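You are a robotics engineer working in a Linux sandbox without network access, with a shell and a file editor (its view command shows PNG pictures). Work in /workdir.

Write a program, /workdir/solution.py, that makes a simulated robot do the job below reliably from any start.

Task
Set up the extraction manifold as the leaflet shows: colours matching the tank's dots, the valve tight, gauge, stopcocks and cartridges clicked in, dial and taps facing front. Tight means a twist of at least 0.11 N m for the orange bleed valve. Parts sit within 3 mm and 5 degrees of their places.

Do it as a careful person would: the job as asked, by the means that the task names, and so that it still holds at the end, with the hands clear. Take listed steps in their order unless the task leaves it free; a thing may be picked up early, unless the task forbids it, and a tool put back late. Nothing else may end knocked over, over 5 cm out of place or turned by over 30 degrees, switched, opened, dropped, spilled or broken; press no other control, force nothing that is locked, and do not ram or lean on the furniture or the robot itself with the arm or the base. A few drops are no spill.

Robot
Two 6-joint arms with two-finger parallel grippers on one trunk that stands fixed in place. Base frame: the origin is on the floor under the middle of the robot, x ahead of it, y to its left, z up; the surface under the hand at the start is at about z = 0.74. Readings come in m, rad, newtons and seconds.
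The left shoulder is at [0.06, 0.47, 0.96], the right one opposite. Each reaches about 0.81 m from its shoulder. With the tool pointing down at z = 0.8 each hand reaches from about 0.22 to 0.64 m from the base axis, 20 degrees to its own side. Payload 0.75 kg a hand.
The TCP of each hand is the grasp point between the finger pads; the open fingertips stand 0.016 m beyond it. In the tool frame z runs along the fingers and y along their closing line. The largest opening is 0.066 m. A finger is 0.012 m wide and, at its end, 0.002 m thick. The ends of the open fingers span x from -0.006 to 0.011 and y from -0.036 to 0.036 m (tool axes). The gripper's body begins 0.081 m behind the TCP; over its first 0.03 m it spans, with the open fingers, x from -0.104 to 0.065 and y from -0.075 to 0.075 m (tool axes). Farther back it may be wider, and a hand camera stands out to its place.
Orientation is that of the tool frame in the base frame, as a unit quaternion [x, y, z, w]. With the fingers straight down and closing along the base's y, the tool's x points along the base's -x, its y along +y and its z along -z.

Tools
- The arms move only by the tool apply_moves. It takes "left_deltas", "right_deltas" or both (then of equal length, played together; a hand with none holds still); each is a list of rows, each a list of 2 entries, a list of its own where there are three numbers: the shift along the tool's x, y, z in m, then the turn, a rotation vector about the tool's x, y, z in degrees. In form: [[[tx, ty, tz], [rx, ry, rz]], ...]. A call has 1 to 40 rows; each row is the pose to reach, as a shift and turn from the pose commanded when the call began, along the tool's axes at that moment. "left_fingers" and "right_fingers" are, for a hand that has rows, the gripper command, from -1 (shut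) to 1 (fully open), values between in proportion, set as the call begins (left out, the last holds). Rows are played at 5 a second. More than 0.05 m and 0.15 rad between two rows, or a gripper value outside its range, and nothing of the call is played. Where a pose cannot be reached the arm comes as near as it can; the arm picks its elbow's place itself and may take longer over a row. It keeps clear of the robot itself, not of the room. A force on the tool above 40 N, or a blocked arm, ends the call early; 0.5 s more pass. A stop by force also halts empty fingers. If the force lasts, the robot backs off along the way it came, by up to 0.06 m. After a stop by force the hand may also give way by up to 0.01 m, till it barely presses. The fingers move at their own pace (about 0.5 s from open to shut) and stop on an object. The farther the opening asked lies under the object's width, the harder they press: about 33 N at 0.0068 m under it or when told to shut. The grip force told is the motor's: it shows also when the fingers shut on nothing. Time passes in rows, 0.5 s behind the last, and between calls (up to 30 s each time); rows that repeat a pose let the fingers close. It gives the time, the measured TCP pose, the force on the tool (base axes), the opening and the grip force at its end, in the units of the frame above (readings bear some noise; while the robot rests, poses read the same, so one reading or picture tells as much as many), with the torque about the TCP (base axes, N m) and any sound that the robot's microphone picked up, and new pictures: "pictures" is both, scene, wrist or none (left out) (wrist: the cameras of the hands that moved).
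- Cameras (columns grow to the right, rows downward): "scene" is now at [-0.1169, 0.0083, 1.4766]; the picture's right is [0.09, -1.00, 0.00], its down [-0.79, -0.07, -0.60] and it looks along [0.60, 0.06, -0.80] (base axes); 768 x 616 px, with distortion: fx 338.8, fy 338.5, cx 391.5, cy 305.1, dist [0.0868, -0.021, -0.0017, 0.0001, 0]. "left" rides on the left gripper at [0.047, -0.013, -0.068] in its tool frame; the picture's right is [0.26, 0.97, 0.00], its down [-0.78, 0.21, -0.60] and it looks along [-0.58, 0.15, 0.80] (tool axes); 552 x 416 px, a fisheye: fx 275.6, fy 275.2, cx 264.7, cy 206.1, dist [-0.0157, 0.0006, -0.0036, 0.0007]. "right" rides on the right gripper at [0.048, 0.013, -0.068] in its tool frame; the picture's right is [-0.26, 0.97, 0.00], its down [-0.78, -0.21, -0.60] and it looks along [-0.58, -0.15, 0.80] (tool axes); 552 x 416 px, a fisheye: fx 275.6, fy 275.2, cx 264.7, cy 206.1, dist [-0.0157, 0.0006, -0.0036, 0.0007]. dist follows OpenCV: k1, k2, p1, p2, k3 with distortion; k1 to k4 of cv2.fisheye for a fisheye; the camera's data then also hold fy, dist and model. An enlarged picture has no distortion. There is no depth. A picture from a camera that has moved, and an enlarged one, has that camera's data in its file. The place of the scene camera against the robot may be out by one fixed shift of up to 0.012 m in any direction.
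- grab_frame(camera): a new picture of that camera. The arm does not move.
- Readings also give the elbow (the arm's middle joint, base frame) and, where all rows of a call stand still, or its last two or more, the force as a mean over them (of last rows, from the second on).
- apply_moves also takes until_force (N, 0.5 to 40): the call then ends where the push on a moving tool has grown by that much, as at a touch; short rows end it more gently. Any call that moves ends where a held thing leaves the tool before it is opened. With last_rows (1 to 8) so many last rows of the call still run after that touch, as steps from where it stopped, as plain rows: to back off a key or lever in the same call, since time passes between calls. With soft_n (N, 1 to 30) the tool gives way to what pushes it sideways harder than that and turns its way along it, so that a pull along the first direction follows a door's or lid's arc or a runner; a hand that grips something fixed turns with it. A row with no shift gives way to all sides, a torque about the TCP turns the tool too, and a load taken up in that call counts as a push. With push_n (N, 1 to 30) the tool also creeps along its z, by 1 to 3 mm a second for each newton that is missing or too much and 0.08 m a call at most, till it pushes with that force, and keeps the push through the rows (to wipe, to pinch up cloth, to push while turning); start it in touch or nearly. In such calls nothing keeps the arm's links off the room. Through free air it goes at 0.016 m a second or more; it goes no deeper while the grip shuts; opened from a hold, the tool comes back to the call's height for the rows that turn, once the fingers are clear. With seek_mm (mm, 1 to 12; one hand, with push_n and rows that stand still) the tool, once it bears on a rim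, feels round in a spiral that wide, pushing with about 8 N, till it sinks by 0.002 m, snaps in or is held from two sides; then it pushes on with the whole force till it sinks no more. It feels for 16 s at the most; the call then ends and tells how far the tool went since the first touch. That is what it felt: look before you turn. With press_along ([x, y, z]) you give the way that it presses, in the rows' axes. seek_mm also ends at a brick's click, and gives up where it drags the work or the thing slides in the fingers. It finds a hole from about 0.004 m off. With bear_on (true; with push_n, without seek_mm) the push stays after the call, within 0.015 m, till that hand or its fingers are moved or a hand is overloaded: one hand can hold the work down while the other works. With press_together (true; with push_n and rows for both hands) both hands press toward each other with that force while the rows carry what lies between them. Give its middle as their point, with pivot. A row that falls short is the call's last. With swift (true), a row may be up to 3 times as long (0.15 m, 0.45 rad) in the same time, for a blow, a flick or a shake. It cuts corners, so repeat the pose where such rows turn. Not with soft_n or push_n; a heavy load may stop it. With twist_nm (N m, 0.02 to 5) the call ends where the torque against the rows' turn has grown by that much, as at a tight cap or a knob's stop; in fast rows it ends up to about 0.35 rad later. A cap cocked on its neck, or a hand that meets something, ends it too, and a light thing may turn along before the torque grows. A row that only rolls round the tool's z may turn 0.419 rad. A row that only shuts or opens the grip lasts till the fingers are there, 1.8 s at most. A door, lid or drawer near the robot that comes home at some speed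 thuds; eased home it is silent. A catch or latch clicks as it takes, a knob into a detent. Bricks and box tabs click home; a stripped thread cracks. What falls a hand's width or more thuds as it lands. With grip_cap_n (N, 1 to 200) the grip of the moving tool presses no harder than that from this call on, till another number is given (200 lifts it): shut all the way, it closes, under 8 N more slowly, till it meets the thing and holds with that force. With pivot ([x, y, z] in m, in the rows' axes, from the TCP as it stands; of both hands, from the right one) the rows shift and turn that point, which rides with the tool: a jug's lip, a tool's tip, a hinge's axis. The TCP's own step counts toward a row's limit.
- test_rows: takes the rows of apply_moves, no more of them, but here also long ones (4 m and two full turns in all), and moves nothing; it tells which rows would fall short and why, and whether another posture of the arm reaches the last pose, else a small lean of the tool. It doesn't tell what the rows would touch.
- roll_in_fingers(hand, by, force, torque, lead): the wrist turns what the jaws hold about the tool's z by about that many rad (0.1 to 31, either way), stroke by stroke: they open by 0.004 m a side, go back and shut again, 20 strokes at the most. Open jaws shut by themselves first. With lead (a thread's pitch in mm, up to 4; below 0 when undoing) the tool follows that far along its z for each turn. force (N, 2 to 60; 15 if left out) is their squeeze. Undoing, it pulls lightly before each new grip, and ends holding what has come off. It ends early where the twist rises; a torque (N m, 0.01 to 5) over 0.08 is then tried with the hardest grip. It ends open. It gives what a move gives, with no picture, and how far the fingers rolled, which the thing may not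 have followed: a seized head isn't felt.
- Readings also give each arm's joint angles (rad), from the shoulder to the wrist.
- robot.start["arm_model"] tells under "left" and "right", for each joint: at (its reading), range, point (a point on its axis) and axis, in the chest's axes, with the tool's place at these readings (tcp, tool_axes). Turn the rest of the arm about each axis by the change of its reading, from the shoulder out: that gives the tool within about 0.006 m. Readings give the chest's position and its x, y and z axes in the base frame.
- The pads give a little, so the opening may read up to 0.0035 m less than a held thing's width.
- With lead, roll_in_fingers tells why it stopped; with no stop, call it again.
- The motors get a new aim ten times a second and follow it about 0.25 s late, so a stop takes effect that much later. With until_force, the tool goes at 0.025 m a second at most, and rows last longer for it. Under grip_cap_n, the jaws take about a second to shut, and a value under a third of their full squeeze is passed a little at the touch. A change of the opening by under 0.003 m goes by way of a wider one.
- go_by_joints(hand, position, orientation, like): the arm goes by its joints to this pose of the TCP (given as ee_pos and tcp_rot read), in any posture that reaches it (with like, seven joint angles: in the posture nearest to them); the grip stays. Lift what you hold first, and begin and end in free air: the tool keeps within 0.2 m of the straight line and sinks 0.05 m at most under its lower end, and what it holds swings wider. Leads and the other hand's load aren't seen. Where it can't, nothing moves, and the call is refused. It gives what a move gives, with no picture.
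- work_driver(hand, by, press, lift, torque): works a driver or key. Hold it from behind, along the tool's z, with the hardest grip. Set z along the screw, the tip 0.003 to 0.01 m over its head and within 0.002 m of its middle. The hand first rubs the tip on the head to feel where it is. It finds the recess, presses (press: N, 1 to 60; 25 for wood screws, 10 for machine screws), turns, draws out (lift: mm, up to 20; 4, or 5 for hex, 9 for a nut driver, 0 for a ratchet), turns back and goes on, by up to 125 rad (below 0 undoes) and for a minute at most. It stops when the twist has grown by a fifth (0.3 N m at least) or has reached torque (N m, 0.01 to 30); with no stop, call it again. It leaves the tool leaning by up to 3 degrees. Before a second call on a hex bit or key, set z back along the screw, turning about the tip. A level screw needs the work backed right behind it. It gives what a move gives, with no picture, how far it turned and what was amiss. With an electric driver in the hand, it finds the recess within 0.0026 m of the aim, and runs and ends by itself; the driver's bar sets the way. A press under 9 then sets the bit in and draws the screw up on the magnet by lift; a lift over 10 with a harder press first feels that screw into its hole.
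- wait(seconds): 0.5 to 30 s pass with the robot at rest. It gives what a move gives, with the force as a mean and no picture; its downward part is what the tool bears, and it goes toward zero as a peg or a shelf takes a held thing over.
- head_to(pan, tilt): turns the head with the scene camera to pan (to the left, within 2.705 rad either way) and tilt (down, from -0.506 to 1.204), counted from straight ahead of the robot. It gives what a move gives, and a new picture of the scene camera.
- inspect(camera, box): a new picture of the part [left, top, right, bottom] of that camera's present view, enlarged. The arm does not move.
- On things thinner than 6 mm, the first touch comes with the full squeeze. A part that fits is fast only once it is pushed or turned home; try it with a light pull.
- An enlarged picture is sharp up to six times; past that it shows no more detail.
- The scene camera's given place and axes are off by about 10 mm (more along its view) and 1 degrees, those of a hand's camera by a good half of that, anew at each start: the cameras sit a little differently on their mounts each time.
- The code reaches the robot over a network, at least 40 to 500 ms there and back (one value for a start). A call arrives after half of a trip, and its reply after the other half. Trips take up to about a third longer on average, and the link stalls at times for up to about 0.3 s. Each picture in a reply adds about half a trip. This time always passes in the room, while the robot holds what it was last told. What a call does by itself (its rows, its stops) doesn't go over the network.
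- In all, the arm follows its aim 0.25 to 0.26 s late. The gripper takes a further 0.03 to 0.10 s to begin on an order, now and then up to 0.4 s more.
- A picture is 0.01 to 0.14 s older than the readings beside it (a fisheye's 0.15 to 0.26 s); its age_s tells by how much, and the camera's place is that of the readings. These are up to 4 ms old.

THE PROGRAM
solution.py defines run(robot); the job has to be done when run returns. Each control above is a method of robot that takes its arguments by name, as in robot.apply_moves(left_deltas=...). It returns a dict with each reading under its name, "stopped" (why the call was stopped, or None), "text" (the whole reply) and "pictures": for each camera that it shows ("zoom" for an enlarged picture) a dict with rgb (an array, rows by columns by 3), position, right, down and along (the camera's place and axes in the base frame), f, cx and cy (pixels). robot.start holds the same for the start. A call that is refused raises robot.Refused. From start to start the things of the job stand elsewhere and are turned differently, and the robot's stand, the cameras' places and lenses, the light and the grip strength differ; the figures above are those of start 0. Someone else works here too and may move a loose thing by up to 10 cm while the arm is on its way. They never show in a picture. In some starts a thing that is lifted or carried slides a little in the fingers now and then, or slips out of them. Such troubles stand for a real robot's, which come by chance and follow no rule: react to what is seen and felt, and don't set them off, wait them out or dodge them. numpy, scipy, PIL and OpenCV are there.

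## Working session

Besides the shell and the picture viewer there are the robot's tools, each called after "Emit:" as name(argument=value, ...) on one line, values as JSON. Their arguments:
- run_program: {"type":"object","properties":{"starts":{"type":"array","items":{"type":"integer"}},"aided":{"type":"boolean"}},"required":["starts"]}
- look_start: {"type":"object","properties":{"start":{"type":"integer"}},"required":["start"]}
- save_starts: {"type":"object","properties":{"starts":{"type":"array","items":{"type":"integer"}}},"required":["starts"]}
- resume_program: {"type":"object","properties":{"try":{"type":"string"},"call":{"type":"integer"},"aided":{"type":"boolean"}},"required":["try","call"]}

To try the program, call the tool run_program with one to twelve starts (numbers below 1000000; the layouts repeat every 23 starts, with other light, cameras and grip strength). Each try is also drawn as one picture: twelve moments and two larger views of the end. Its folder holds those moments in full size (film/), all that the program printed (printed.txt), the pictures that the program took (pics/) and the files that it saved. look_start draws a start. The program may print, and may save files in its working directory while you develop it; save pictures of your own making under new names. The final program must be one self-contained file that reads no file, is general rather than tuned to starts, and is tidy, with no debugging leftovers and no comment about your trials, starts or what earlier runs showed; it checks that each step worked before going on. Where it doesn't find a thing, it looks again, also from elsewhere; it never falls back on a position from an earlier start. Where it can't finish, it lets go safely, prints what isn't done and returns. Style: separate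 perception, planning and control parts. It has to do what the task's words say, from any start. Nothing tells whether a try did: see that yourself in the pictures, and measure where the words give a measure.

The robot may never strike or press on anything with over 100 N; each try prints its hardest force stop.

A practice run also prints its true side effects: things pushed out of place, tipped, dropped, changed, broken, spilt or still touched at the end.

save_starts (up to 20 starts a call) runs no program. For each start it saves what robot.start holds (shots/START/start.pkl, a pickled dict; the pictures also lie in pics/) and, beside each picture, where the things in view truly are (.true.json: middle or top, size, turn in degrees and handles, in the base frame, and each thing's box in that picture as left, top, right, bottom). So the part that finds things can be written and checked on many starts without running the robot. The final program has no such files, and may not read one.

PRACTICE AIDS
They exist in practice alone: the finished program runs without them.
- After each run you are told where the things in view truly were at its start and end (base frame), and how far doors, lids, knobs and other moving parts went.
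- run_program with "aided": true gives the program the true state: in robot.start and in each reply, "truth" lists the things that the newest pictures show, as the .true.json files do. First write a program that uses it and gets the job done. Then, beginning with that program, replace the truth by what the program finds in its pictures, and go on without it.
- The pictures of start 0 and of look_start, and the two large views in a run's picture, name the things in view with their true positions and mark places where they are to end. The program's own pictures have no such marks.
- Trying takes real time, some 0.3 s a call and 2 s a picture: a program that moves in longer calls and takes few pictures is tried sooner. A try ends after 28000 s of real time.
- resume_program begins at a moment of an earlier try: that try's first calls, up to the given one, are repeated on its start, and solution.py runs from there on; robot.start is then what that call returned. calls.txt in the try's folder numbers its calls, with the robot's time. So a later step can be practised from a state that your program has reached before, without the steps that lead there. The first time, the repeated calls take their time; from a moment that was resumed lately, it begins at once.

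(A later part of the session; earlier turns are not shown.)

```bash
cd /workdir; cat dev/src/d_search.py dev/src/e1_arm.py dev/src/e2_eyes.py dev/x4.py; cat dev/lg dev/tp
```

```text
class Chart:
    """A view cut into cells: how much better each paint would explain a cell than the known things do."""

    def __init__(self, view, things, cell):
        self.view = view
        self.size = np.maximum(view.size // cell, 1).astype(int)
        self.cell = view.size / self.size
        self.grid = self.pixels(np.mgrid[:self.size[1], :self.size[0]][::-1].transpose(1, 2, 0))
        self.rays = view.rays(self.grid)
        depth, paint, _ = view.cast(things, self.grid.reshape(-1, 2))
        self.depth, paint = depth.reshape(self.size[::-1]), paint.reshape(self.size[::-1])
        rgb = cv2.resize(view.image, tuple(2 * self.size if cell > 2.5 else self.size), interpolation=cv2.INTER_AREA)
        scores, light = paint_scores(rgb), rgb.max(2) + 0.01
        glare = scores[..., WHITE] * ramp(light, 0.45, 0.55) * ramp((rgb[..., 2] - rgb[..., 0]) / light, 0.07, 0.15)
        scores[..., TABLE] = np.maximum(scores[..., TABLE], glare) * ramp(light, 0.24, 0.33)
        scores[..., WHITE] -= glare
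        expected = (paint[..., None] == PAINTS).astype(np.uint8)
        board = paint == GREY
        if board.sum() > 50:
            shade = light / np.median(cv2.resize(light, tuple(self.size))[board])
            bright, dark = ramp(shade, 1.1, 1.28), ramp(shade, 0.88, 0.68)
            scores[..., WHITE] = np.maximum(scores[..., WHITE], bright * scores[..., GREY])
            scores[..., BLACK] = np.maximum(0.3 * scores[..., BLACK], dark * np.maximum(scores[..., BLACK], scores[..., GREY]))
            scores[..., GREY] *= 1 - 0.9 * np.maximum(bright, dark)
            holders = view.camera.world[2, 3] + self.rays[..., 2] * self.depth > TABLE_TOP + BOARD + MM
            expected[board & holders, BLACK] = 1
        scores[..., VAGUE] = 1 - scores[..., RED:ORANGE + 1].max(2, keepdims=True)
        self.scores = cv2.resize(scores, tuple(self.size), interpolation=cv2.INTER_AREA)
        explained = np.einsum('yxp,yxp->yx', self.scores, cv2.dilate(expected, np.ones((3, 3), np.uint8)))
        rim = np.ones((2 * math.ceil(0.02 * view.f / self.cell[0]) + 1,) * 2, np.uint8)
        explained += self.scores[..., ROBOT] * cv2.dilate(expected[..., ROBOT], rim)
        self.gains = (self.scores.transpose(2, 0, 1) - np.minimum(explained, 1)) * np.isfinite(self.depth)
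        self.gains[BRASS] = np.maximum(self.gains[BRASS], self.scores[..., BLACK] - 1)

    def pixels(self, cells):
        return (cells + 0.5) * self.cell - 0.5

    def span(self, length, point):
        """How many cells a length covers at a point."""
        return length * self.view.f / self.cell[0] / norm(point - self.view.camera.world[:3, 3])

    def table(self):
        """The pose and the half sides of the table as far as it is seen."""
        blue = cv2.morphologyEx((self.scores[..., TABLE] > 0.6).astype(np.uint8), cv2.MORPH_OPEN, np.ones((3, 3), np.uint8))
        outline = max(cv2.findContours(blue, cv2.RETR_EXTERNAL, cv2.CHAIN_APPROX_SIMPLE)[0], key=cv2.contourArea)
        points = self.view.at_height(self.pixels(outline[:, 0]), TABLE_TOP)
        middle, sides, turn = cv2.minAreaRect((points[:, :2] / MM).astype(np.float32))
        return pose(np.r_[np.multiply(middle, MM), TABLE_TOP], rot_z(turn * DEG)), np.divide(sides, 2)

    def spots(self, thing, allowed):
        """Pixels round which much of the thing's main paint is unexplained, the best first."""
        gain = np.maximum(self.gains[thing.paint], 0) * (self.rays[..., 2] < -0.2)
        some = gain > 0.05
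        floor = self.view.at_height(self.grid[some], TABLE_TOP + thing.shape.middle[2])
        inside = allowed(floor)
        if not inside.any():
            return []
        gain[some] *= inside
        reach = self.span(thing.shape.reach, np.median(floor[inside], axis=0))
        heat, found = cv2.GaussianBlur(gain, (0, 0), max(0.25 * reach, 0.7)), []
        least = max(0.05, 0.15 * heat.max())
        while len(found) < 10 and heat.max() > least:
            cell = cv2.minMaxLoc(heat)[3]
            cv2.circle(heat, cell, math.ceil(0.8 * reach), 0, -1)
            found.append(self.pixels(np.array(cell)))
        return found

    def rate(self, thing, place, slide=0.0):
        """How much a thing at this place, or slid by so much, explains: in all, as a share of itself; and the place."""
        camera, shape, middle = self.view.camera.world, thing.shape, apply(place, thing.shape.middle)
        if (middle - camera[:3, 3]) @ camera[:3, 2] < 0.02:
            return 0.0, 0.0, place
        halo, steps = (math.ceil(self.span(length, middle)) for length in (2 * MM + 0.04 * shape.reach, slide))
        pixels = self.view.project(np.vstack([middle, apply(place, shape.hull)]))
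        low = np.clip(np.floor(pixels.min(0) / self.cell) - halo - 1, 0, self.size).astype(int)
        high = np.clip(np.ceil(pixels.max(0) / self.cell) + halo + 1, 0, self.size).astype(int)
        if (high - low < 3).any():
            return 0.0, 0.0, place
        window = np.s_[low[1]:high[1], low[0]:high[0]]
        depth, paint = shape.cast(apply(inv(place), camera[:3, 3]), self.rays[window].reshape(-1, 3) @ place[:3, :3])
        depth, paint = depth.reshape(high[1] - low[1], -1), paint.reshape(high[1] - low[1], -1)
        body = np.isfinite(depth).astype(np.uint8)
        ring = cv2.dilate(body, np.ones((2 * halo + 3,) * 2, np.uint8)) - cv2.dilate(body, np.ones((3, 3), np.uint8))
        paint[(body == 0) | (paint == HOLE) | ((depth > self.depth[window] + 2 * MM) & (steps <= 2))] = UNKNOWN
        first, last = np.maximum(low - steps, 0), np.minimum(high + steps, self.size)
        around = np.s_[first[1]:last[1], first[0]:last[0]]
        unhidden = self.depth[around] > norm(middle - camera[:3, 3]) - shape.reach
        total = -cv2.matchTemplate(np.maximum(self.gains[thing.paint][around], 0) * unhidden, ring.astype(np.float32), cv2.TM_CCORR)
        areas = np.bincount(paint.ravel(), minlength=len(PAINTS)) * (PAINTS != UNKNOWN)
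        weights = np.where(np.isin(PAINTS, list(COLOURS)) & thing.bulky, 4.0, 1.0)
        for each in np.flatnonzero(areas):
            mask = (paint == each).astype(np.float32)
            total += weights[each] * cv2.matchTemplate(self.gains[each][around] * unhidden, mask, cv2.TM_CCORR)
        _, best, _, at = cv2.minMaxLoc(total)
        moved = self.view.at_height(pixels[0] + (first + at - low) * self.cell, middle[2]) - middle
        return best, best / (areas @ weights + 10), shifted(place, moved if steps else 0)


# ======================================================================================
# Perception: what is where
# ======================================================================================

SIDES = {'left': 1, 'right': -1}


def camera_pose(picture):
    axes = np.column_stack([picture['right'], picture['down'], picture['along']])
    return pose(picture['position'], Rotation.from_matrix(axes).as_matrix())


def tool_pose(reply, side):
    return pose(reply[f'{side}_ee_pos'], Rotation.from_quat(reply[f'{side}_tcp_rot']).as_matrix())


class Arm:
    """Where an arm truly is: its readings, their offsets, and a slack that changes as it moves."""

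    SLACK = spread(0.8, 0.22)
    JITTER = spread(0.1, 0.04)

    def __init__(self, side, start, belief):
        self.side, self.belief = side, belief
        self.chain = Chain(start['arm_model'][side], np.array(start['chest position']))
        self.base = Frame()
        self.joints = Joints(self.chain, self.base)
        self.tool = Frame(parent=self.joints, shape=palm_shape(SIDES[side]))
        self.camera = Frame(inv(tool_pose(start, side)) @ camera_pose(start['pictures'][side]), self.tool)
        self.fingers = [Frame(parent=self.tool, shape=finger_shape(k)) for k in (-1, 1)]
        self.limbs = [Frame(parent=self.base, shape=limb_shape(300)) for _ in range(2)]
        self.body = self.fingers + [self.tool] + self.limbs
        belief.doubt(self.base, spread(3, 0.1))
        belief.doubt(self.joints, np.diag(np.array([1.0, 1.0, 1.3, 2.2, 2.2, 2.2]) * DEG) ** 2)
        belief.doubt(self.tool, self.SLACK)
        belief.doubt(self.camera, spread((3.5, 3.5, 6), 0.6))
        self.width = WIDEST
        self.read(start)

    @property
    def angles(self):
        return self.joints.angles

    def read(self, reply):
        q = np.array(reply[f'{self.side}_joint angles'])[Chain.USED]
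        reading = tool_pose(reply, self.side)
        for _ in range(2):
            T = self.chain.forward(q)
            weights = np.r_[[1 / (0.1 * MM)] * 3, [1 / (0.04 * DEG)] * 3]
            miss = np.r_[reading[:3, 3] - T[:3, 3], rotvec(reading[:3, :3] @ T[:3, :3].T)] * weights
            J = self.chain.jacobian(q) * weights[:, None]
            q = q + np.linalg.solve(J.T @ J + np.eye(6) / (0.1 * DEG) ** 2, J.T @ miss)
        travel = norm((q - self.angles) * [1, 1, 1, 0.5, 0.7, 0.3])
        if travel > 3e-4:
            keep = math.exp(-travel / 0.8)
            self.tool.state = nudged(np.eye(4), keep * step_between(np.eye(4), self.tool.state))
            self.belief.doubt(self.tool, (1 - keep ** 2) * self.SLACK + self.JITTER, keep)
        self.joints.angles, self.width = q, reply[f'{self.side}_gripper_width']
        for k, finger in zip((-1, 1), self.fingers):
            finger.state = pose((0, k * self.width / 2, 0))
        points = self.chain.links(q + self.joints.state)[0]
        for limb, a, b in zip(self.limbs, points[1:], points[2:]):
            limb.state = pose(a, frame_along(b - a))

    def angles_for(self, T):
        """The joint readings at which the tool truly has this pose (or each of a stack of poses)."""
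        return self.chain.inverse(inv(self.base.world) @ T @ inv(self.tool.local)) - self.joints.state

    def pose_at(self, q):
        return self.base.world @ self.chain.forward(q + self.joints.state) @ self.tool.local


class Eyes:
    """Takes enlarged pictures of places."""

    def __init__(self, link, cameras):
        self.link, self.cameras = link, cameras
        self.lenses = dict(link.robot.start['pictures'])
        self.balances = {name: np.ones(3) for name in cameras}

    def pixels(self, name, points):
        """Where points lie in a camera's whole picture."""
        lens, p = self.lenses[name], apply(inv(self.cameras[name].world), points)
        off = np.maximum(np.hypot(p[:, 0], p[:, 1]), 1e-9)
        angle, k = np.arctan2(off, p[:, 2]), lens['dist']
        if lens['model'] == 'fisheye':
            out = angle * (1 + k[0] * angle ** 2 + k[1] * angle ** 4)
        else:
            out = np.tan(np.minimum(angle, 1.05))
            out = out * (1 + k[0] * out ** 2 + k[1] * out ** 4)
        return [lens['cx'], lens['cy']] + lens['f'] * p[:, :2] * (out / off)[:, None]

    def zoom(self, name, points, margin=8 * MM):
        """A view that holds the points, or None where they are not in the camera's picture."""
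        camera, lens = self.cameras[name], self.lenses[name]
        size = np.array(lens['rgb'].shape[1::-1])
        pixels = self.pixels(name, points)
        pad = lens['f'] * margin / np.linalg.norm(points - camera.world[:3, 3], axis=1).min()
        low, high = np.maximum(pixels.min(0) - pad, 0), np.minimum(pixels.max(0) + pad, size)
        if (high - low < 4).any():
            return None
        half = np.maximum((high - low) / 2, size.min() / 12)
        middle = np.clip((low + high) / 2, half, size - half)
        box = [int(v) for v in np.r_[middle - half, middle + half]]
        return View(self.link.picture(name, box), camera, self.balances[name]).crop(points, margin)
"""Development harness: logging, overlays, state dumps."""
exec(open('/workdir/dev/lib.py').read())
import re,traceback
def log(*a):
    with open('log.txt','a') as f: print(*a,file=f)
class D: n=0; truth=None; shots=0; reply=None; job=None; t=0; fits=[]; views=False; t0=time.time(); known={}
def wrap_(cls,name):
    def deco(f):
        old=getattr(cls,name); setattr(cls,name,lambda *a,**k:f(old,*a,**k)); return f
    return deco
@wrap_(Link,'call')
def _(old,s,name,**kw):
    try: r=old(s,name,**kw)
    finally: D.n+=1
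    D.reply=r; D.t=r.get('t',D.t)
    for h in SIDES:
        if h+'_ft_force' in r and norm(r[h+'_ft_force'])>33 and name!='inspect': log('   FORCE call',D.n,h,'%.0f'%norm(r[h+'_ft_force']),'elbow %.2f'%r[h+'_joint angles'][3])
    if r.get('truth'): D.truth=r['truth']; track(r['truth'])
    extra=[l for l in r['text'].split('\n') if re.search('heard|went since|stopped|short|amiss|rolled',l)]
    if extra: log('   call',D.n,name,extra)
    return r
def part_of(w,name):
    ws=name.split(); col={v:k for k,v in COLOURS.items()}.get(ws[0]); return w.parts.get((ws[-1],col))
def track(truth):
    for t in truth:
        p=part_of(D.job.world,t['name']) if D.job else None; o=D.known.get(t['name'])
        if o and p is not D.part and (norm(np.subtract(t['centre'],o['centre']))>4*MM or abs(t['tilt']-o['tilt'])>8) and not (p and p.seated and o.get('own')): log('   TRUTH call',D.n,t['name'],'moved',o['centre'],'->',t['centre'],'tilt',o['tilt'],t['tilt'])
        D.known[t['name']]=dict(t,own=p is D.part)
D.part=None
def true_of(part):
    for t in D.truth or []:
        if part_of(D.job.world,t['name']) is part: return t
def err(part):
    t=true_of(part)
    if not t: return ''
    s='err %s tilt %s/%.0f'%(((part.middle()-t['centre'])/MM).round(1),t['tilt'],angle_between(part.world[:3,2],EZ)/DEG)
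    if not part.kind.round and t['tilt']<20: s+=' yaw %.0f/%.1f'%(wrap((t['yaw']+90)*DEG)/DEG,math.atan2(part.world[1,0],part.world[0,0])/DEG)
    return s
@wrap_(Fit,'__init__')
def _(old,s,*a): old(s,*a); s.kept=False; D.fits.append(s)
@wrap_(Fit,'keep')
def _(old,s): old(s); s.kept=True
def sup(f,t,v):
    m=[e.matched[e.owner==e.targets.index(t)] for e in f.edges if e.view is v and t in e.targets]; m=np.concatenate(m) if m else np.zeros(0)
    return '%.0f/%d'%(100*m.sum()/max(len(m),1),len(m))
def save(s,f,name):
    for v,tg in f.sightings:
        cv2.imwrite('v%03d_%s.jpg'%(D.shots,name.replace(' ','_')),draw(v,tg,s.scenery(),f),[1,85])
        if D.views: pickle.dump(dict(truth=D.truth,scene=v.camera is s.camera,image=(v.image*255).round().clip(0,255).astype(np.uint8),f=v.f,centre=v.centre,cam=v.camera.world,things={t.name:t.world for t in s.things()},targets=[getattr(t,'name',None) for t in tg],body={h:[b.world for b in a.body] for h,a in s.arms.items()}),open('view%03d.pkl'%D.shots,'wb'))
        D.shots+=1
@wrap_(World,'study')
def _(old,s,targets,cameras,*a,**k):
    D.fits=[]; t0=time.process_time(); before=targets[0].local.copy(); ok=old(s,targets,cameras,*a,**k)
    f=next((f for f in D.fits if f.kept),D.fits[0]); n=D.shots; save(s,f,targets[0].name); show=list(targets)+list(k.get('besides',[]))[:1]
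    log('  v%d'%n,'ok' if ok else 'FAIL','%d/%d'%(D.fits.index(f)+1,len(D.fits)),'+'.join(c[0] for c in cameras),*[t.name.split()[-1]+' '+','.join(sup(f,t,v) for v,_ in f.sightings) for t in show],*['f%.0f'%(100*np.mean([f.support(t)[0] for t in s.arms[c].fingers])) for c in cameras if c!='scene'],'s%.1f'%f.surprise(),d6(step_between(before,targets[0].local)).round(1),err(targets[0]) if isinstance(targets[0],Part) else '',*(['alt']+['%.2f'%g.support(targets[0])[0] for g in D.fits] if len(D.fits)>1 else []))
    D.fits=[]; return ok
@wrap_(World,'study_fingers')
def _(old,s,side):
    D.fits=[]; a=s.arms[side]; b=a.camera.local.copy(); old(s,side); f=D.fits[0]; save(s,f,'fingers')
    log('  v%d fingers'%(D.shots-1),side,*['%.2f/%d'%f.support(t) for t in a.fingers],'s%.1f'%f.surprise(),d6(step_between(b,a.camera.local)).round(1))
@wrap_(Finder,'pin')
def _(old,s,thing,view,pixel):
    D.fits=[]; ok=old(s,thing,view,pixel); w=s.world
    if D.fits and (view.camera is not w.camera or D.part or not ok):
        f=D.fits[-1]; save(w,f,'pin_'+thing.name); log('  v%d pin'%(D.shots-1),thing.name,ok,*['%.2f'%g.support(thing)[0] for g in D.fits],thing.middle().round(3),err(thing) if isinstance(thing,Part) else '')
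    D.fits=[]; return ok
@wrap_(Finder,'survey')
def _(old,s):
    old(s); w=s.world; log('SURVEY call',D.n,'tank',w.tank.world[:3,3].round(3),'lost',[t.name for t in [w.tank,w.tray,w.mat,*w.parts.values()] if not t.found],'lying',[p.name for p in w.parts.values() if p.found and p.world[2,2]<.9])
@wrap_(Planner,'leg')
def _(old,s,part):
    t0=time.process_time(); l=old(s,part)
    if D.part is not part: return l
    if l is None: log('PLAN',part.name,'none'); return l
    R=l.grasp[:3,:3]; tl=lambda T:'%.0f@%.0f'%(angle_between(T[:3,2],-EZ)/DEG,math.atan2(T[1,1],T[0,1])/DEG-90)
    log('PLAN call',D.n,part.name,l.side,'final' if l.final else 'to %s tilt %.0f'%(l.target[:2,3].round(2),angle_between(l.target[:3,2],EZ)/DEG),'h %.0f'%(apply(l.grasp,FINGERTIP-EZ*Kind.DEPTH)[2]/MM),'lean %.0f'%(math.atan2(-R[2,0],-R[2,2])/DEG),'pick',tl(part.world@l.grasp),'put',tl(l.target@l.grasp),'gap %.1f'%((l.taking.opening-l.width)/2/MM) if l.taking else 'held','drop %.0f'%(l.drop/MM) if l.drop else '','%.1fs'%(time.process_time()-t0))
    return l
_lower=Fitter.lower
def lower(hand,tool_at,*a):
    n=D.n; h=_lower(hand,tool_at,*a); log('  lower %.1f calls %d'%(h/MM,D.n-n),'off',((hand.arm.tool.world-tool_at(0))[:2,3]/MM).round(1)); return h
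Fitter.lower=staticmethod(lower)
@wrap_(Fitter,'bring')
def _(old,s,part,leg):
    n=D.n; f=old(s,part,leg); a=s.hands[leg.side].arm
    log('  hover call',D.n,d6(step_between(f(0)@part.local,part.world)).round(1),'inhand',d6(step_between(inv(leg.grasp),part.local)).round(1),'w %.1f'%(a.width/MM),'calls',D.n-n); return f
@wrap_(Fitter,'tighten')
def _(old,s,v):
    tw=[]; f=Hand.follow
    def follow(h,path,*a,**k):
        r=f(h,path,*a,**k)
        if k.get('rest')==3: z=h.arm.tool.world[:3,2]; tw.append('%.0f'%(100*r[h.side+'_wrist_torque']@z/z[2] if 0 else 100*(r[h.side+'_wrist_torque']@z)/z[2])); D.arc=(h.side,len(path),angle_between(z,-EZ)/DEG)
        return r
    Hand.follow=follow; D.arc=None
    try: old(s,v)
    finally: Hand.follow=f; log('  tighten call',D.n,D.arc,' '.join(tw))
@wrap_(World,'accept')
def _(old,s,part):
    m=s.misfit(part); old(s,part); t=true_of(part); log('SEATED call',D.n,'t %.0f'%D.t,'real %.0f'%(time.time()-D.t0),part.name,'misfit %.1f %.1f %.1f %.1f'%(m[0]/MM,m[1]/MM,m[2]/DEG,m[3]/DEG),*([t['centre'],t['yaw'],t['tilt']] if t else []))
@wrap_(Job,'install')
def _(old,s,part):
    dump(s,part.name.replace(' ','_')+'.pkl'); D.part=part; old(s,part); D.part=None
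@wrap_(Job,'step')
def _(old,s,part):
    try: return old(s,part)
    except Mishap as m: log('MISHAP call',D.n,part.name,m,'|',' < '.join(f.name for f in traceback.extract_tb(m.__traceback__)[::-1] if f.name not in ('_','<lambda>'))[:80]); raise
@wrap_(Job,'recover')
def _(old,s,*a):
    try: return old(s,*a)
    except Mishap as m: log('MISHAP in recover',D.n,m,'|',' < '.join(f.name for f in traceback.extract_tb(m.__traceback__)[::-1] if f.name not in ('_','<lambda>'))[:80]); raise
def dump(job,name):
    link=job.scout.link; robot=link.robot; link.robot=None
    try: pickle.dump((job,D.n),open(name,'wb'))
    finally: link.robot=robot
    with open('dumps.txt','a') as f: print(name,D.n,file=f)
def load(robot,name):
    job,D.n=pickle.load(open(name,'rb')); job.scout.link.robot=robot; D.job=job; D.truth=robot.start.get('truth')
    w=job.world; kinds=make_kinds(); w.tank.shape,w.tray.shape,w.mat.shape=tank_shape(),tray_shape(),mat_shape()
    for (k,c),p in w.parts.items(): p.kind=kinds[k]; p.shape=p.kind.shape(c)
    job.scout.prepare=lambda:None
    return job
def say(tag,h):
    r=D.reply; log(tag,'F',r.get(h+'_ft_force'),'w',r.get(h+'_gripper_width'),'g',r.get(h+'_grasp_force'),'tq',r.get(h+'_wrist_torque'))
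def go(robot,name=None):
    j=D.job=load(robot,name) if name else Job(robot)
    if name: del j.scout.prepare; Scout.prepare=lambda s:None
    try: j.run()
    except Exception: log(traceback.format_exc())
    log('END call',D.n,'t %.0f'%D.t,'real %.0f'%(time.time()-D.t0),'cpu %.0f'%time.process_time(),'undone',[p.name for p in j.world.parts.values() if not p.seated])
def auto(robot,*runs):
    """Resume with the dump whose arms stand as the robot's do."""
    import glob
    for r in runs:
        for f in glob.glob('/workdir/runs/%s/dumps.txt'%r):
            d=f[:-9]; times={l.split()[0]:float(l.split()[1]) for l in open(d+'calls.txt') if l[:1].isdigit()}
            for l in open(f):
                name,n=l.split()
                if abs(times.get(n,-99)-robot.start['t'])<6:
                    j,_=pickle.load(open(d+name,'rb'))
                    if all(norm(a.angles-np.array(robot.start[h+'_joint angles'])[Chain.USED])<0.02 for h,a in j.world.arms.items()):
                        log('RESUME',d,name,n); return go(robot,d+name)
    log('no dump for',robot.start['t'])
def truths(*words):
    return ' | '.join('%s z%.0f y%.0f t%.0f'%(t['name'].replace('extraction ','')[:10],t['centre'][2]*1000,t['yaw'],t['tilt']) for t in D.truth or [] if any(w in t['name'] for w in words) and t['centre'][2]>0.85)
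#!/bin/bash
# compact log: lg RUN [from-line]
for d in /workdir/runs/$1*; do echo "== $d"; tail -n +${2:-1} $d/log.txt | sed -e 's/\[ */[/g; s/  */ /g; s/apply_moves//; s/the commanded pose is now the measured one//; s/the [a-z]* tool went since the first touch/went/; s/stopped in row [0-9]* ([a-z]* hand): it sank and bears again, or is held from two sides/sank/' | grep -v '^ File\|^ *[~^]*$' | cut -c1-200; done
#!/bin/bash
cd /workdir; export OPENBLAS_NUM_THREADS=1
python dev/t_plan.py $1 > /tmp/a.txt 2>&1 & python dev/t_plan.py $2 > /tmp/b.txt 2>&1; wait; cat /tmp/a.txt /tmp/b.txt | tr -d '\n' | sed 's/layout/\nlayout/g; s/   / ; /g'
```

```bash
cd /workdir; cat dev/e5.py; grep -h "heard" runs/04[01]_*/log.txt | sed 's/.*heard/heard/' | cut -c1-80 | sort | uniq -c | sort -rn | head; grep -h "heard" runs/033_*/log.txt | grep -o "[^']*heard[^']*" | sort | uniq -c
```

```text
from x4 import *
old=Fitter.place
Job.ORDER=('lid','stopcock','cartridge')
Fitter.HOVER=4*MM
st=World.study
World.study=lambda s,*a,**k: st(s,*a,**{**k,'least':0.3})
lg=Planner.leg
def leg(s,part):
    if part.kind.name=='cartridge':
        h=np.array([apply(g,FINGERTIP-EZ*Kind.DEPTH)[2] for g in part.kind.grasps])/MM
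        part.kind.costs=np.where(h>35,0,9.)
    return lg(s,part)
Planner.leg=leg
class S: n=0; settle=[]; repair=True; mode=lambda n:n%2
lc=Link.call
def call(s,name,**k):
    before=[a.tool.world[:3,3].copy() for a in s.arms]; r=lc(s,name,**k)
    if name=='wait': S.settle.append(max(norm(a.tool.world[:3,3]-b) for a,b in zip(s.arms,before))/MM)
    return r
Link.call=call
def grip(s,opening,**o):
    q=s.arm.angles; return s.play([q+s.lead(q,0)]*3,**s.fingers(opening),**o)
Hand.grip=grip
KP=np.array([43,265,227,10,37,10.])
def place(s,part,leg):
    if not leg.final or part.kind.name!='cartridge': return old(s,part,leg)
    w=s.world; hand=s.hands[leg.side]; a=hand.arm; k=part.name.split()[0]; cock=w.carrier(part)[0]
    tool_at=s.bring(part,leg); S.T0=tool_at(0); out=[]; S.n+=1
    hd=unit((S.T0[:3,3]-a.chain.shoulder)*[1,1,0]); RH=np.array([hd,np.cross(EZ,hd),EZ])
    def say(tag,r):
        h=re.findall('heard: (.*)',r['text']); out.append('%s %s%s'%(tag,(RH@(a.tool.world-S.T0)[:3,3]/MM).round(1),' '+h[0].upper() if h else '')); return h[0] if h else ''
    def show():
        w.eyes.zoom(leg.side,np.vstack([cock.points(),part.points()]),5*MM)
        log('   C',' | '.join(out),'=>',truths(k).replace(k,'')); out.clear()
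    say('hover',D.reply)
    say('down',hand.stroke(hand.angles_for(tool_at(6*MM)),free=False)); show()
    G=a.tool.world.copy()
    say('open',hand.grip(leg.width+3*MM))
    s.let_go(part,leg); show()
    R=G[:3,:3]; tips=np.array([[-1.5,0,16],[8.5,0,16]])*MM; c=tips[np.argmin(tips@R[2])]
    top=apply(part.world,EZ*72*MM); T=pose(top-R@c,R)
    s.mover.travel(leg.side,shifted(T,EZ*15*MM),**hand.fingers(15*MM))
    w.study([part],[leg.side],cases=[{part:part.slid(0.3,1)}])
    top=apply(part.world,EZ*72*MM); T=pose(top-R@c,R); S.T0=T
    q0=hand.angles_for(T); J=a.chain.jacobian(q0); Jt=J[:3]+np.cross(J[3:].T,R@c).T
    d=-Jt[2]/KP; d/=-(Jt@d)[2]
    out.append('dir %s'%(RH@Jt@d).round(2))
    hand.stroke(hand.run_up(q0-d*2.5*MM,q0-d*14*MM)); hand.stroke(q0-d*2.5*MM)
    def tip(): return apply(a.tool.world,c)-top
    def say2(tag,r):
        h=re.findall('heard: (.*)',r['text']); out.append('%s %s%s'%(tag,(RH@tip()/MM).round(1),' '+h[0].upper() if h else '')); return h[0] if h else ''
    say2('over',D.reply)
    for dd in ((0.5,1.5,2.5,3.5,5,7,9) if S.mode(S.n) else (2.5,4.5,6.5,9)):
        if 'snap' in say2('s%.1f'%dd,hand.stroke(q0+d*dd*MM,free=False)): break
    show()
    say('off',hand.stroke(q0-d*10*MM,free=False)); hand.shift(EZ*10*MM-R[:,2]*20*MM); show()
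    part.fast=True
    w.study([part],[leg.side,'scene'],cases=[{part:part.moved(part.world,2,3)}])
    if S.n==4:
        log('settle',np.percentile(S.settle,[50,90,99,100]).round(2))
    if S.n==4 and S.repair:
        log('REPAIR TEST'); S.T0=G=part.world@leg.grasp
        s.mover.travel(leg.side,shifted(G,-R[:,2]*35*MM),**hand.fingers(28*MM))
        hand.arrive(G,-R[:,2]*35*MM); say('at',D.reply); say('grip',hand.grip(0)); show()
        foot=pose(apply(cock.world,EZ*3*MM))
        for ang in (4,8,12,16):
            say('tilt%d'%ang,hand.stroke(hand.angles_for(shifted(foot@pose(rotation=rot(hd*ang*DEG))@inv(foot)@G,-EZ*MM)),free=False)); show()
        say('back',hand.stroke(hand.angles_for(shifted(G,EZ*2*MM)),free=False)); show()
        say('up',hand.stroke(hand.angles_for(shifted(G,EZ*9*MM)),free=False)); show()
        say('down',hand.stroke(hand.angles_for(shifted(G,EZ*4*MM)),free=False))
        say('open',hand.grip(28*MM)); hand.shift(-R[:,2]*35*MM); show()
Fitter.place=place
      9 heard: snap', 'stopped in row 3 (right hand): it sank and bears again, or is hel
      5 heard: snap, pop']
      5 heard: snap']
      1 heard: snap, pop', 'stopped in row 3 (right hand): it sank and bears again, or i
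      1 heard: snap', 'stopped in row 3 (left hand): it sank and bears again, or is held
      1 heard: pop']
      7 heard: pop
      5 heard: pop, snap
     36 heard: snap
     13 heard: snap, pop
      2 heard: thud
```

```bash
cd /workdir; grep -h "tighten call" runs/03[0-3]_*/log.txt | cut -c1-220; grep "MISHAP\|FORCE" runs/033_*/log.txt | sed 's/runs.033_start//; s/log.txt://' | cut -c1-130 | head -70; cat dev/t_plan.py
```

```text
  tighten call 219 ('left', 10, 30.349660386415994) 12 3 11 12 14 5 4 10 17 1 -0 18 14 4 25 34
  tighten call 196 ('left', 10, 19.835366498049755) 10 4 9 9 9 8 2 -0 1 1 3 7 9 2 14 35 26
  tighten call 176 ('left', 12, 20.142481418301532) -1 4 10 6 8 10 6 8 6 4 5 4 22 25
  tighten call 230 ('left', 12, 20.1067480605806) 3 5 1 9 7 7 2 3 4 3 2 5 20 19 12 15 24 10 16 19 13 15 7 18
  tighten call 321 ('left', 12, 19.852049157013916) 15 13 8 15 15 19 15 15 17 20 20 18
  tighten call 204 ('left', 6, 30.447770880264418) -11 -15 -2 -3 -7 -15 -9 -5 -2 -6 -4 -5 -1 -2
  tighten call 350 ('left', 8, 30.4306700550349) -6 -10 -7 -6 2 -10 0 -6 -5 13 20 19 15 17 14 23 11 12 16 17 11 19 17
  tighten call 421 ('left', 8, 30.454937910227297) 18 17 18 15 9 20 24 18
  tighten call 190 ('left', 12, 20.734656633648218) -1 4 12 9 3 -3 6 12 6 4 -5 3 16 17 25
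  tighten call 135 ('left', 11, 20.319177317635003) 5 9 15 8
  tighten call 222 ('left', 11, 20.23365701430559) 5 -0 2 4 -2 2 4 -0 30 17 29
  tighten call 227 ('left', 8, 29.68177084995611) 2 3 8 5 1 2 8 5 -6 -2 3 -1 -6 -3 5 -2 3 -2 23 22 14
  tighten call 202 ('left', 10, 20.060692754143076) 0 -1 -0 -3 4 -2 2 -1 3 -1 7 11 1 1 9 16 23 22
0/MISHAP call 230 valve it did not get tight | tighten < step
0/MISHAP call 739 green cartridge it is not seen in the fingers, or its seat is not | look_in_hand < look < bring < place < step
11/MISHAP call 81 valve it is not seen where it was | approach < step
11/   FORCE call 175 left 35 elbow 0.76
11/MISHAP call 204 valve the fingers did not shut on it | tighten < step
11/   FORCE call 244 left 34 elbow 0.59
11/   FORCE call 249 left 33 elbow 0.60
11/   FORCE call 254 left 37 elbow 0.60
11/   FORCE call 259 left 35 elbow 0.60
11/   FORCE call 264 left 35 elbow 0.59
11/   FORCE call 274 left 33 elbow 0.62
11/   FORCE call 334 left 34 elbow 0.58
11/MISHAP call 350 valve it did not get tight | tighten < step
11/MISHAP call 643 lid no free way was found | go < travel < bring < place < step
11/MISHAP call 846 green cartridge it is not seen in the fingers, or its seat is not | look_in_hand < look < bring < place < step
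2/MISHAP call 693 yellow cartridge it did not stay where it was put | let_go < place < step
2/MISHAP call 748 red cartridge it did not stay where it was put | let_go < place < step
4/   FORCE call 115 left 35 elbow 0.68
4/   FORCE call 130 left 39 elbow 0.68
4/MISHAP call 135 valve stopped in row 25 (left hand): the force on the tool passed its limit at 40 N (the readings are from after
4/   FORCE call 171 left 33 elbow 0.71
4/   FORCE call 186 left 37 elbow 0.69
4/   FORCE call 191 left 36 elbow 0.72
4/   FORCE call 196 left 35 elbow 0.72
4/   FORCE call 201 left 37 elbow 0.70
4/   FORCE call 206 left 34 elbow 0.71
4/   FORCE call 211 left 36 elbow 0.71
4/   FORCE call 216 left 34 elbow 0.72
4/MISHAP call 558 red stopcock it did not stay where it was put | let_go < place < step
4/MISHAP call 661 green cartridge it is not seen in the fingers, or its seat is not | look_in_hand < look < bring < place < step
4/MISHAP call 673 green cartridge it is not seen in the fingers, or its seat is not | look_in_hand < look < bring < place < step
5/MISHAP call 471 lid it is not seen in the fingers, or its seat is not | look_in_hand < look < bring < place < step
5/MISHAP call 585 blue stopcock it is not seen in the fingers, or its seat is not | look_in_hand < look < bring < place < step
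8/   FORCE call 116 left 35 elbow 0.62
8/   FORCE call 121 left 34 elbow 0.62
8/   FORCE call 126 left 34 elbow 0.62
8/   FORCE call 131 left 33 elbow 0.62
8/   FORCE call 136 left 33 elbow 0.63
8/   FORCE call 141 left 34 elbow 0.62
8/   FORCE call 146 left 33 elbow 0.62
8/   FORCE call 151 left 34 elbow 0.63
8/   FORCE call 171 left 35 elbow 0.62
8/   FORCE call 186 left 34 elbow 0.64
8/MISHAP call 450 lid it did not go down | place < step
8/MISHAP call 486 lid stopped in row 7 (right hand): the force on the tool passed its limit at 40 N (the readings are from after t
8/MISHAP call 525 yellow stopcock it is not seen in the fingers, or its seat is not | look_in_hand < take < step
8/MISHAP call 544 yellow stopcock it is not seen in the fingers, or its seat is not | look_in_hand < look < bring < place < step
8/MISHAP call 586 yellow stopcock it did not stay where it was put | let_go < place < step
8/MISHAP call 611 yellow stopcock no way to grasp and place it was found | step
8/MISHAP call 681 yellow stopcock it is not found | search < step
8/MISHAP call 886 yellow stopcock it did not stay where it was put | let_go < place < step
8/MISHAP call 934 yellow stopcock no way to grasp and place it was found | step
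8/MISHAP call 952 yellow stopcock no way to grasp and place it was found | step
8/MISHAP call 970 yellow stopcock no way to grasp and place it was found | step
8/MISHAP call 986 yellow stopcock no way to grasp and place it was found | step
"""Offline: plan the whole job on the saved worlds, assuming each leg works."""
import sys; sys.path.insert(0,'/workdir/dev')
from fake import *
import fake
TANK={0:(.485,.06),1:(.535,-.09),3:(.485,-.09),6:(.485,.06)}
for arg in sys.argv[1:]:
    k,*xy=arg.split(','); k=int(k)
    w=pickle.load(open('/workdir/mosaics/world%d.pkl'%k,'rb')); kinds=make_kinds()
    for (kk,c),p in w.parts.items(): p.kind=kinds[kk]; p.shape=p.kind.shape(c)
    truth=json.load(open(glob.glob('/workdir/shots/%d/pics/*scene*.true.json'%k)[0])); truth=truth if isinstance(truth,list) else truth['things']
    off=np.mean([np.array(t['centre'])-part_of(w,t['name']).middle() for t in truth if 'collection' in t['name']],0)*[1,1,0]
    if xy: off=np.r_[np.array(xy,float)-w.tank.world[:2,3],0]
    for t in [w.tank,w.tray,w.mat,*w.parts.values()]: t.state=shifted(t.state,off)
    pl=Planner(w); print('layout',k,w.tank.world[:2,3].round(3)); t0=time.process_time()
    for name in Job.ORDER:
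        line=[]
        for p in pl.order(w.of_kind(name)):
            s=p.name.split()[0][0] if p.colour else ''
            for _ in range(5):
                l=pl.leg(p)
                if l is None: s+=' NONE'; break
                a=w.arms[l.side]; e=lambda T,r:min(a.angles_for(T)[2],a.angles_for(shifted(T,EZ*r))[2]); T=l.target@l.grasp
                s+=' %s%.0f/%.1f/%.1f'%(l.side[0].upper(),angle_between(T[:3,2],-EZ)/DEG,e(p.world@l.grasp,.04),e(T,p.kind.rise if l.final else .04))+('v%.0f'%(l.drop/MM) if l.drop else ''); p.state=l.target
                if l.final: break
            p.state=w.seat(p); p.seated=True; line.append(s)
        print('  ',name[:5],' |'.join(line),flush=True)
    print('   %.0fs'%(time.process_time()-t0))
```

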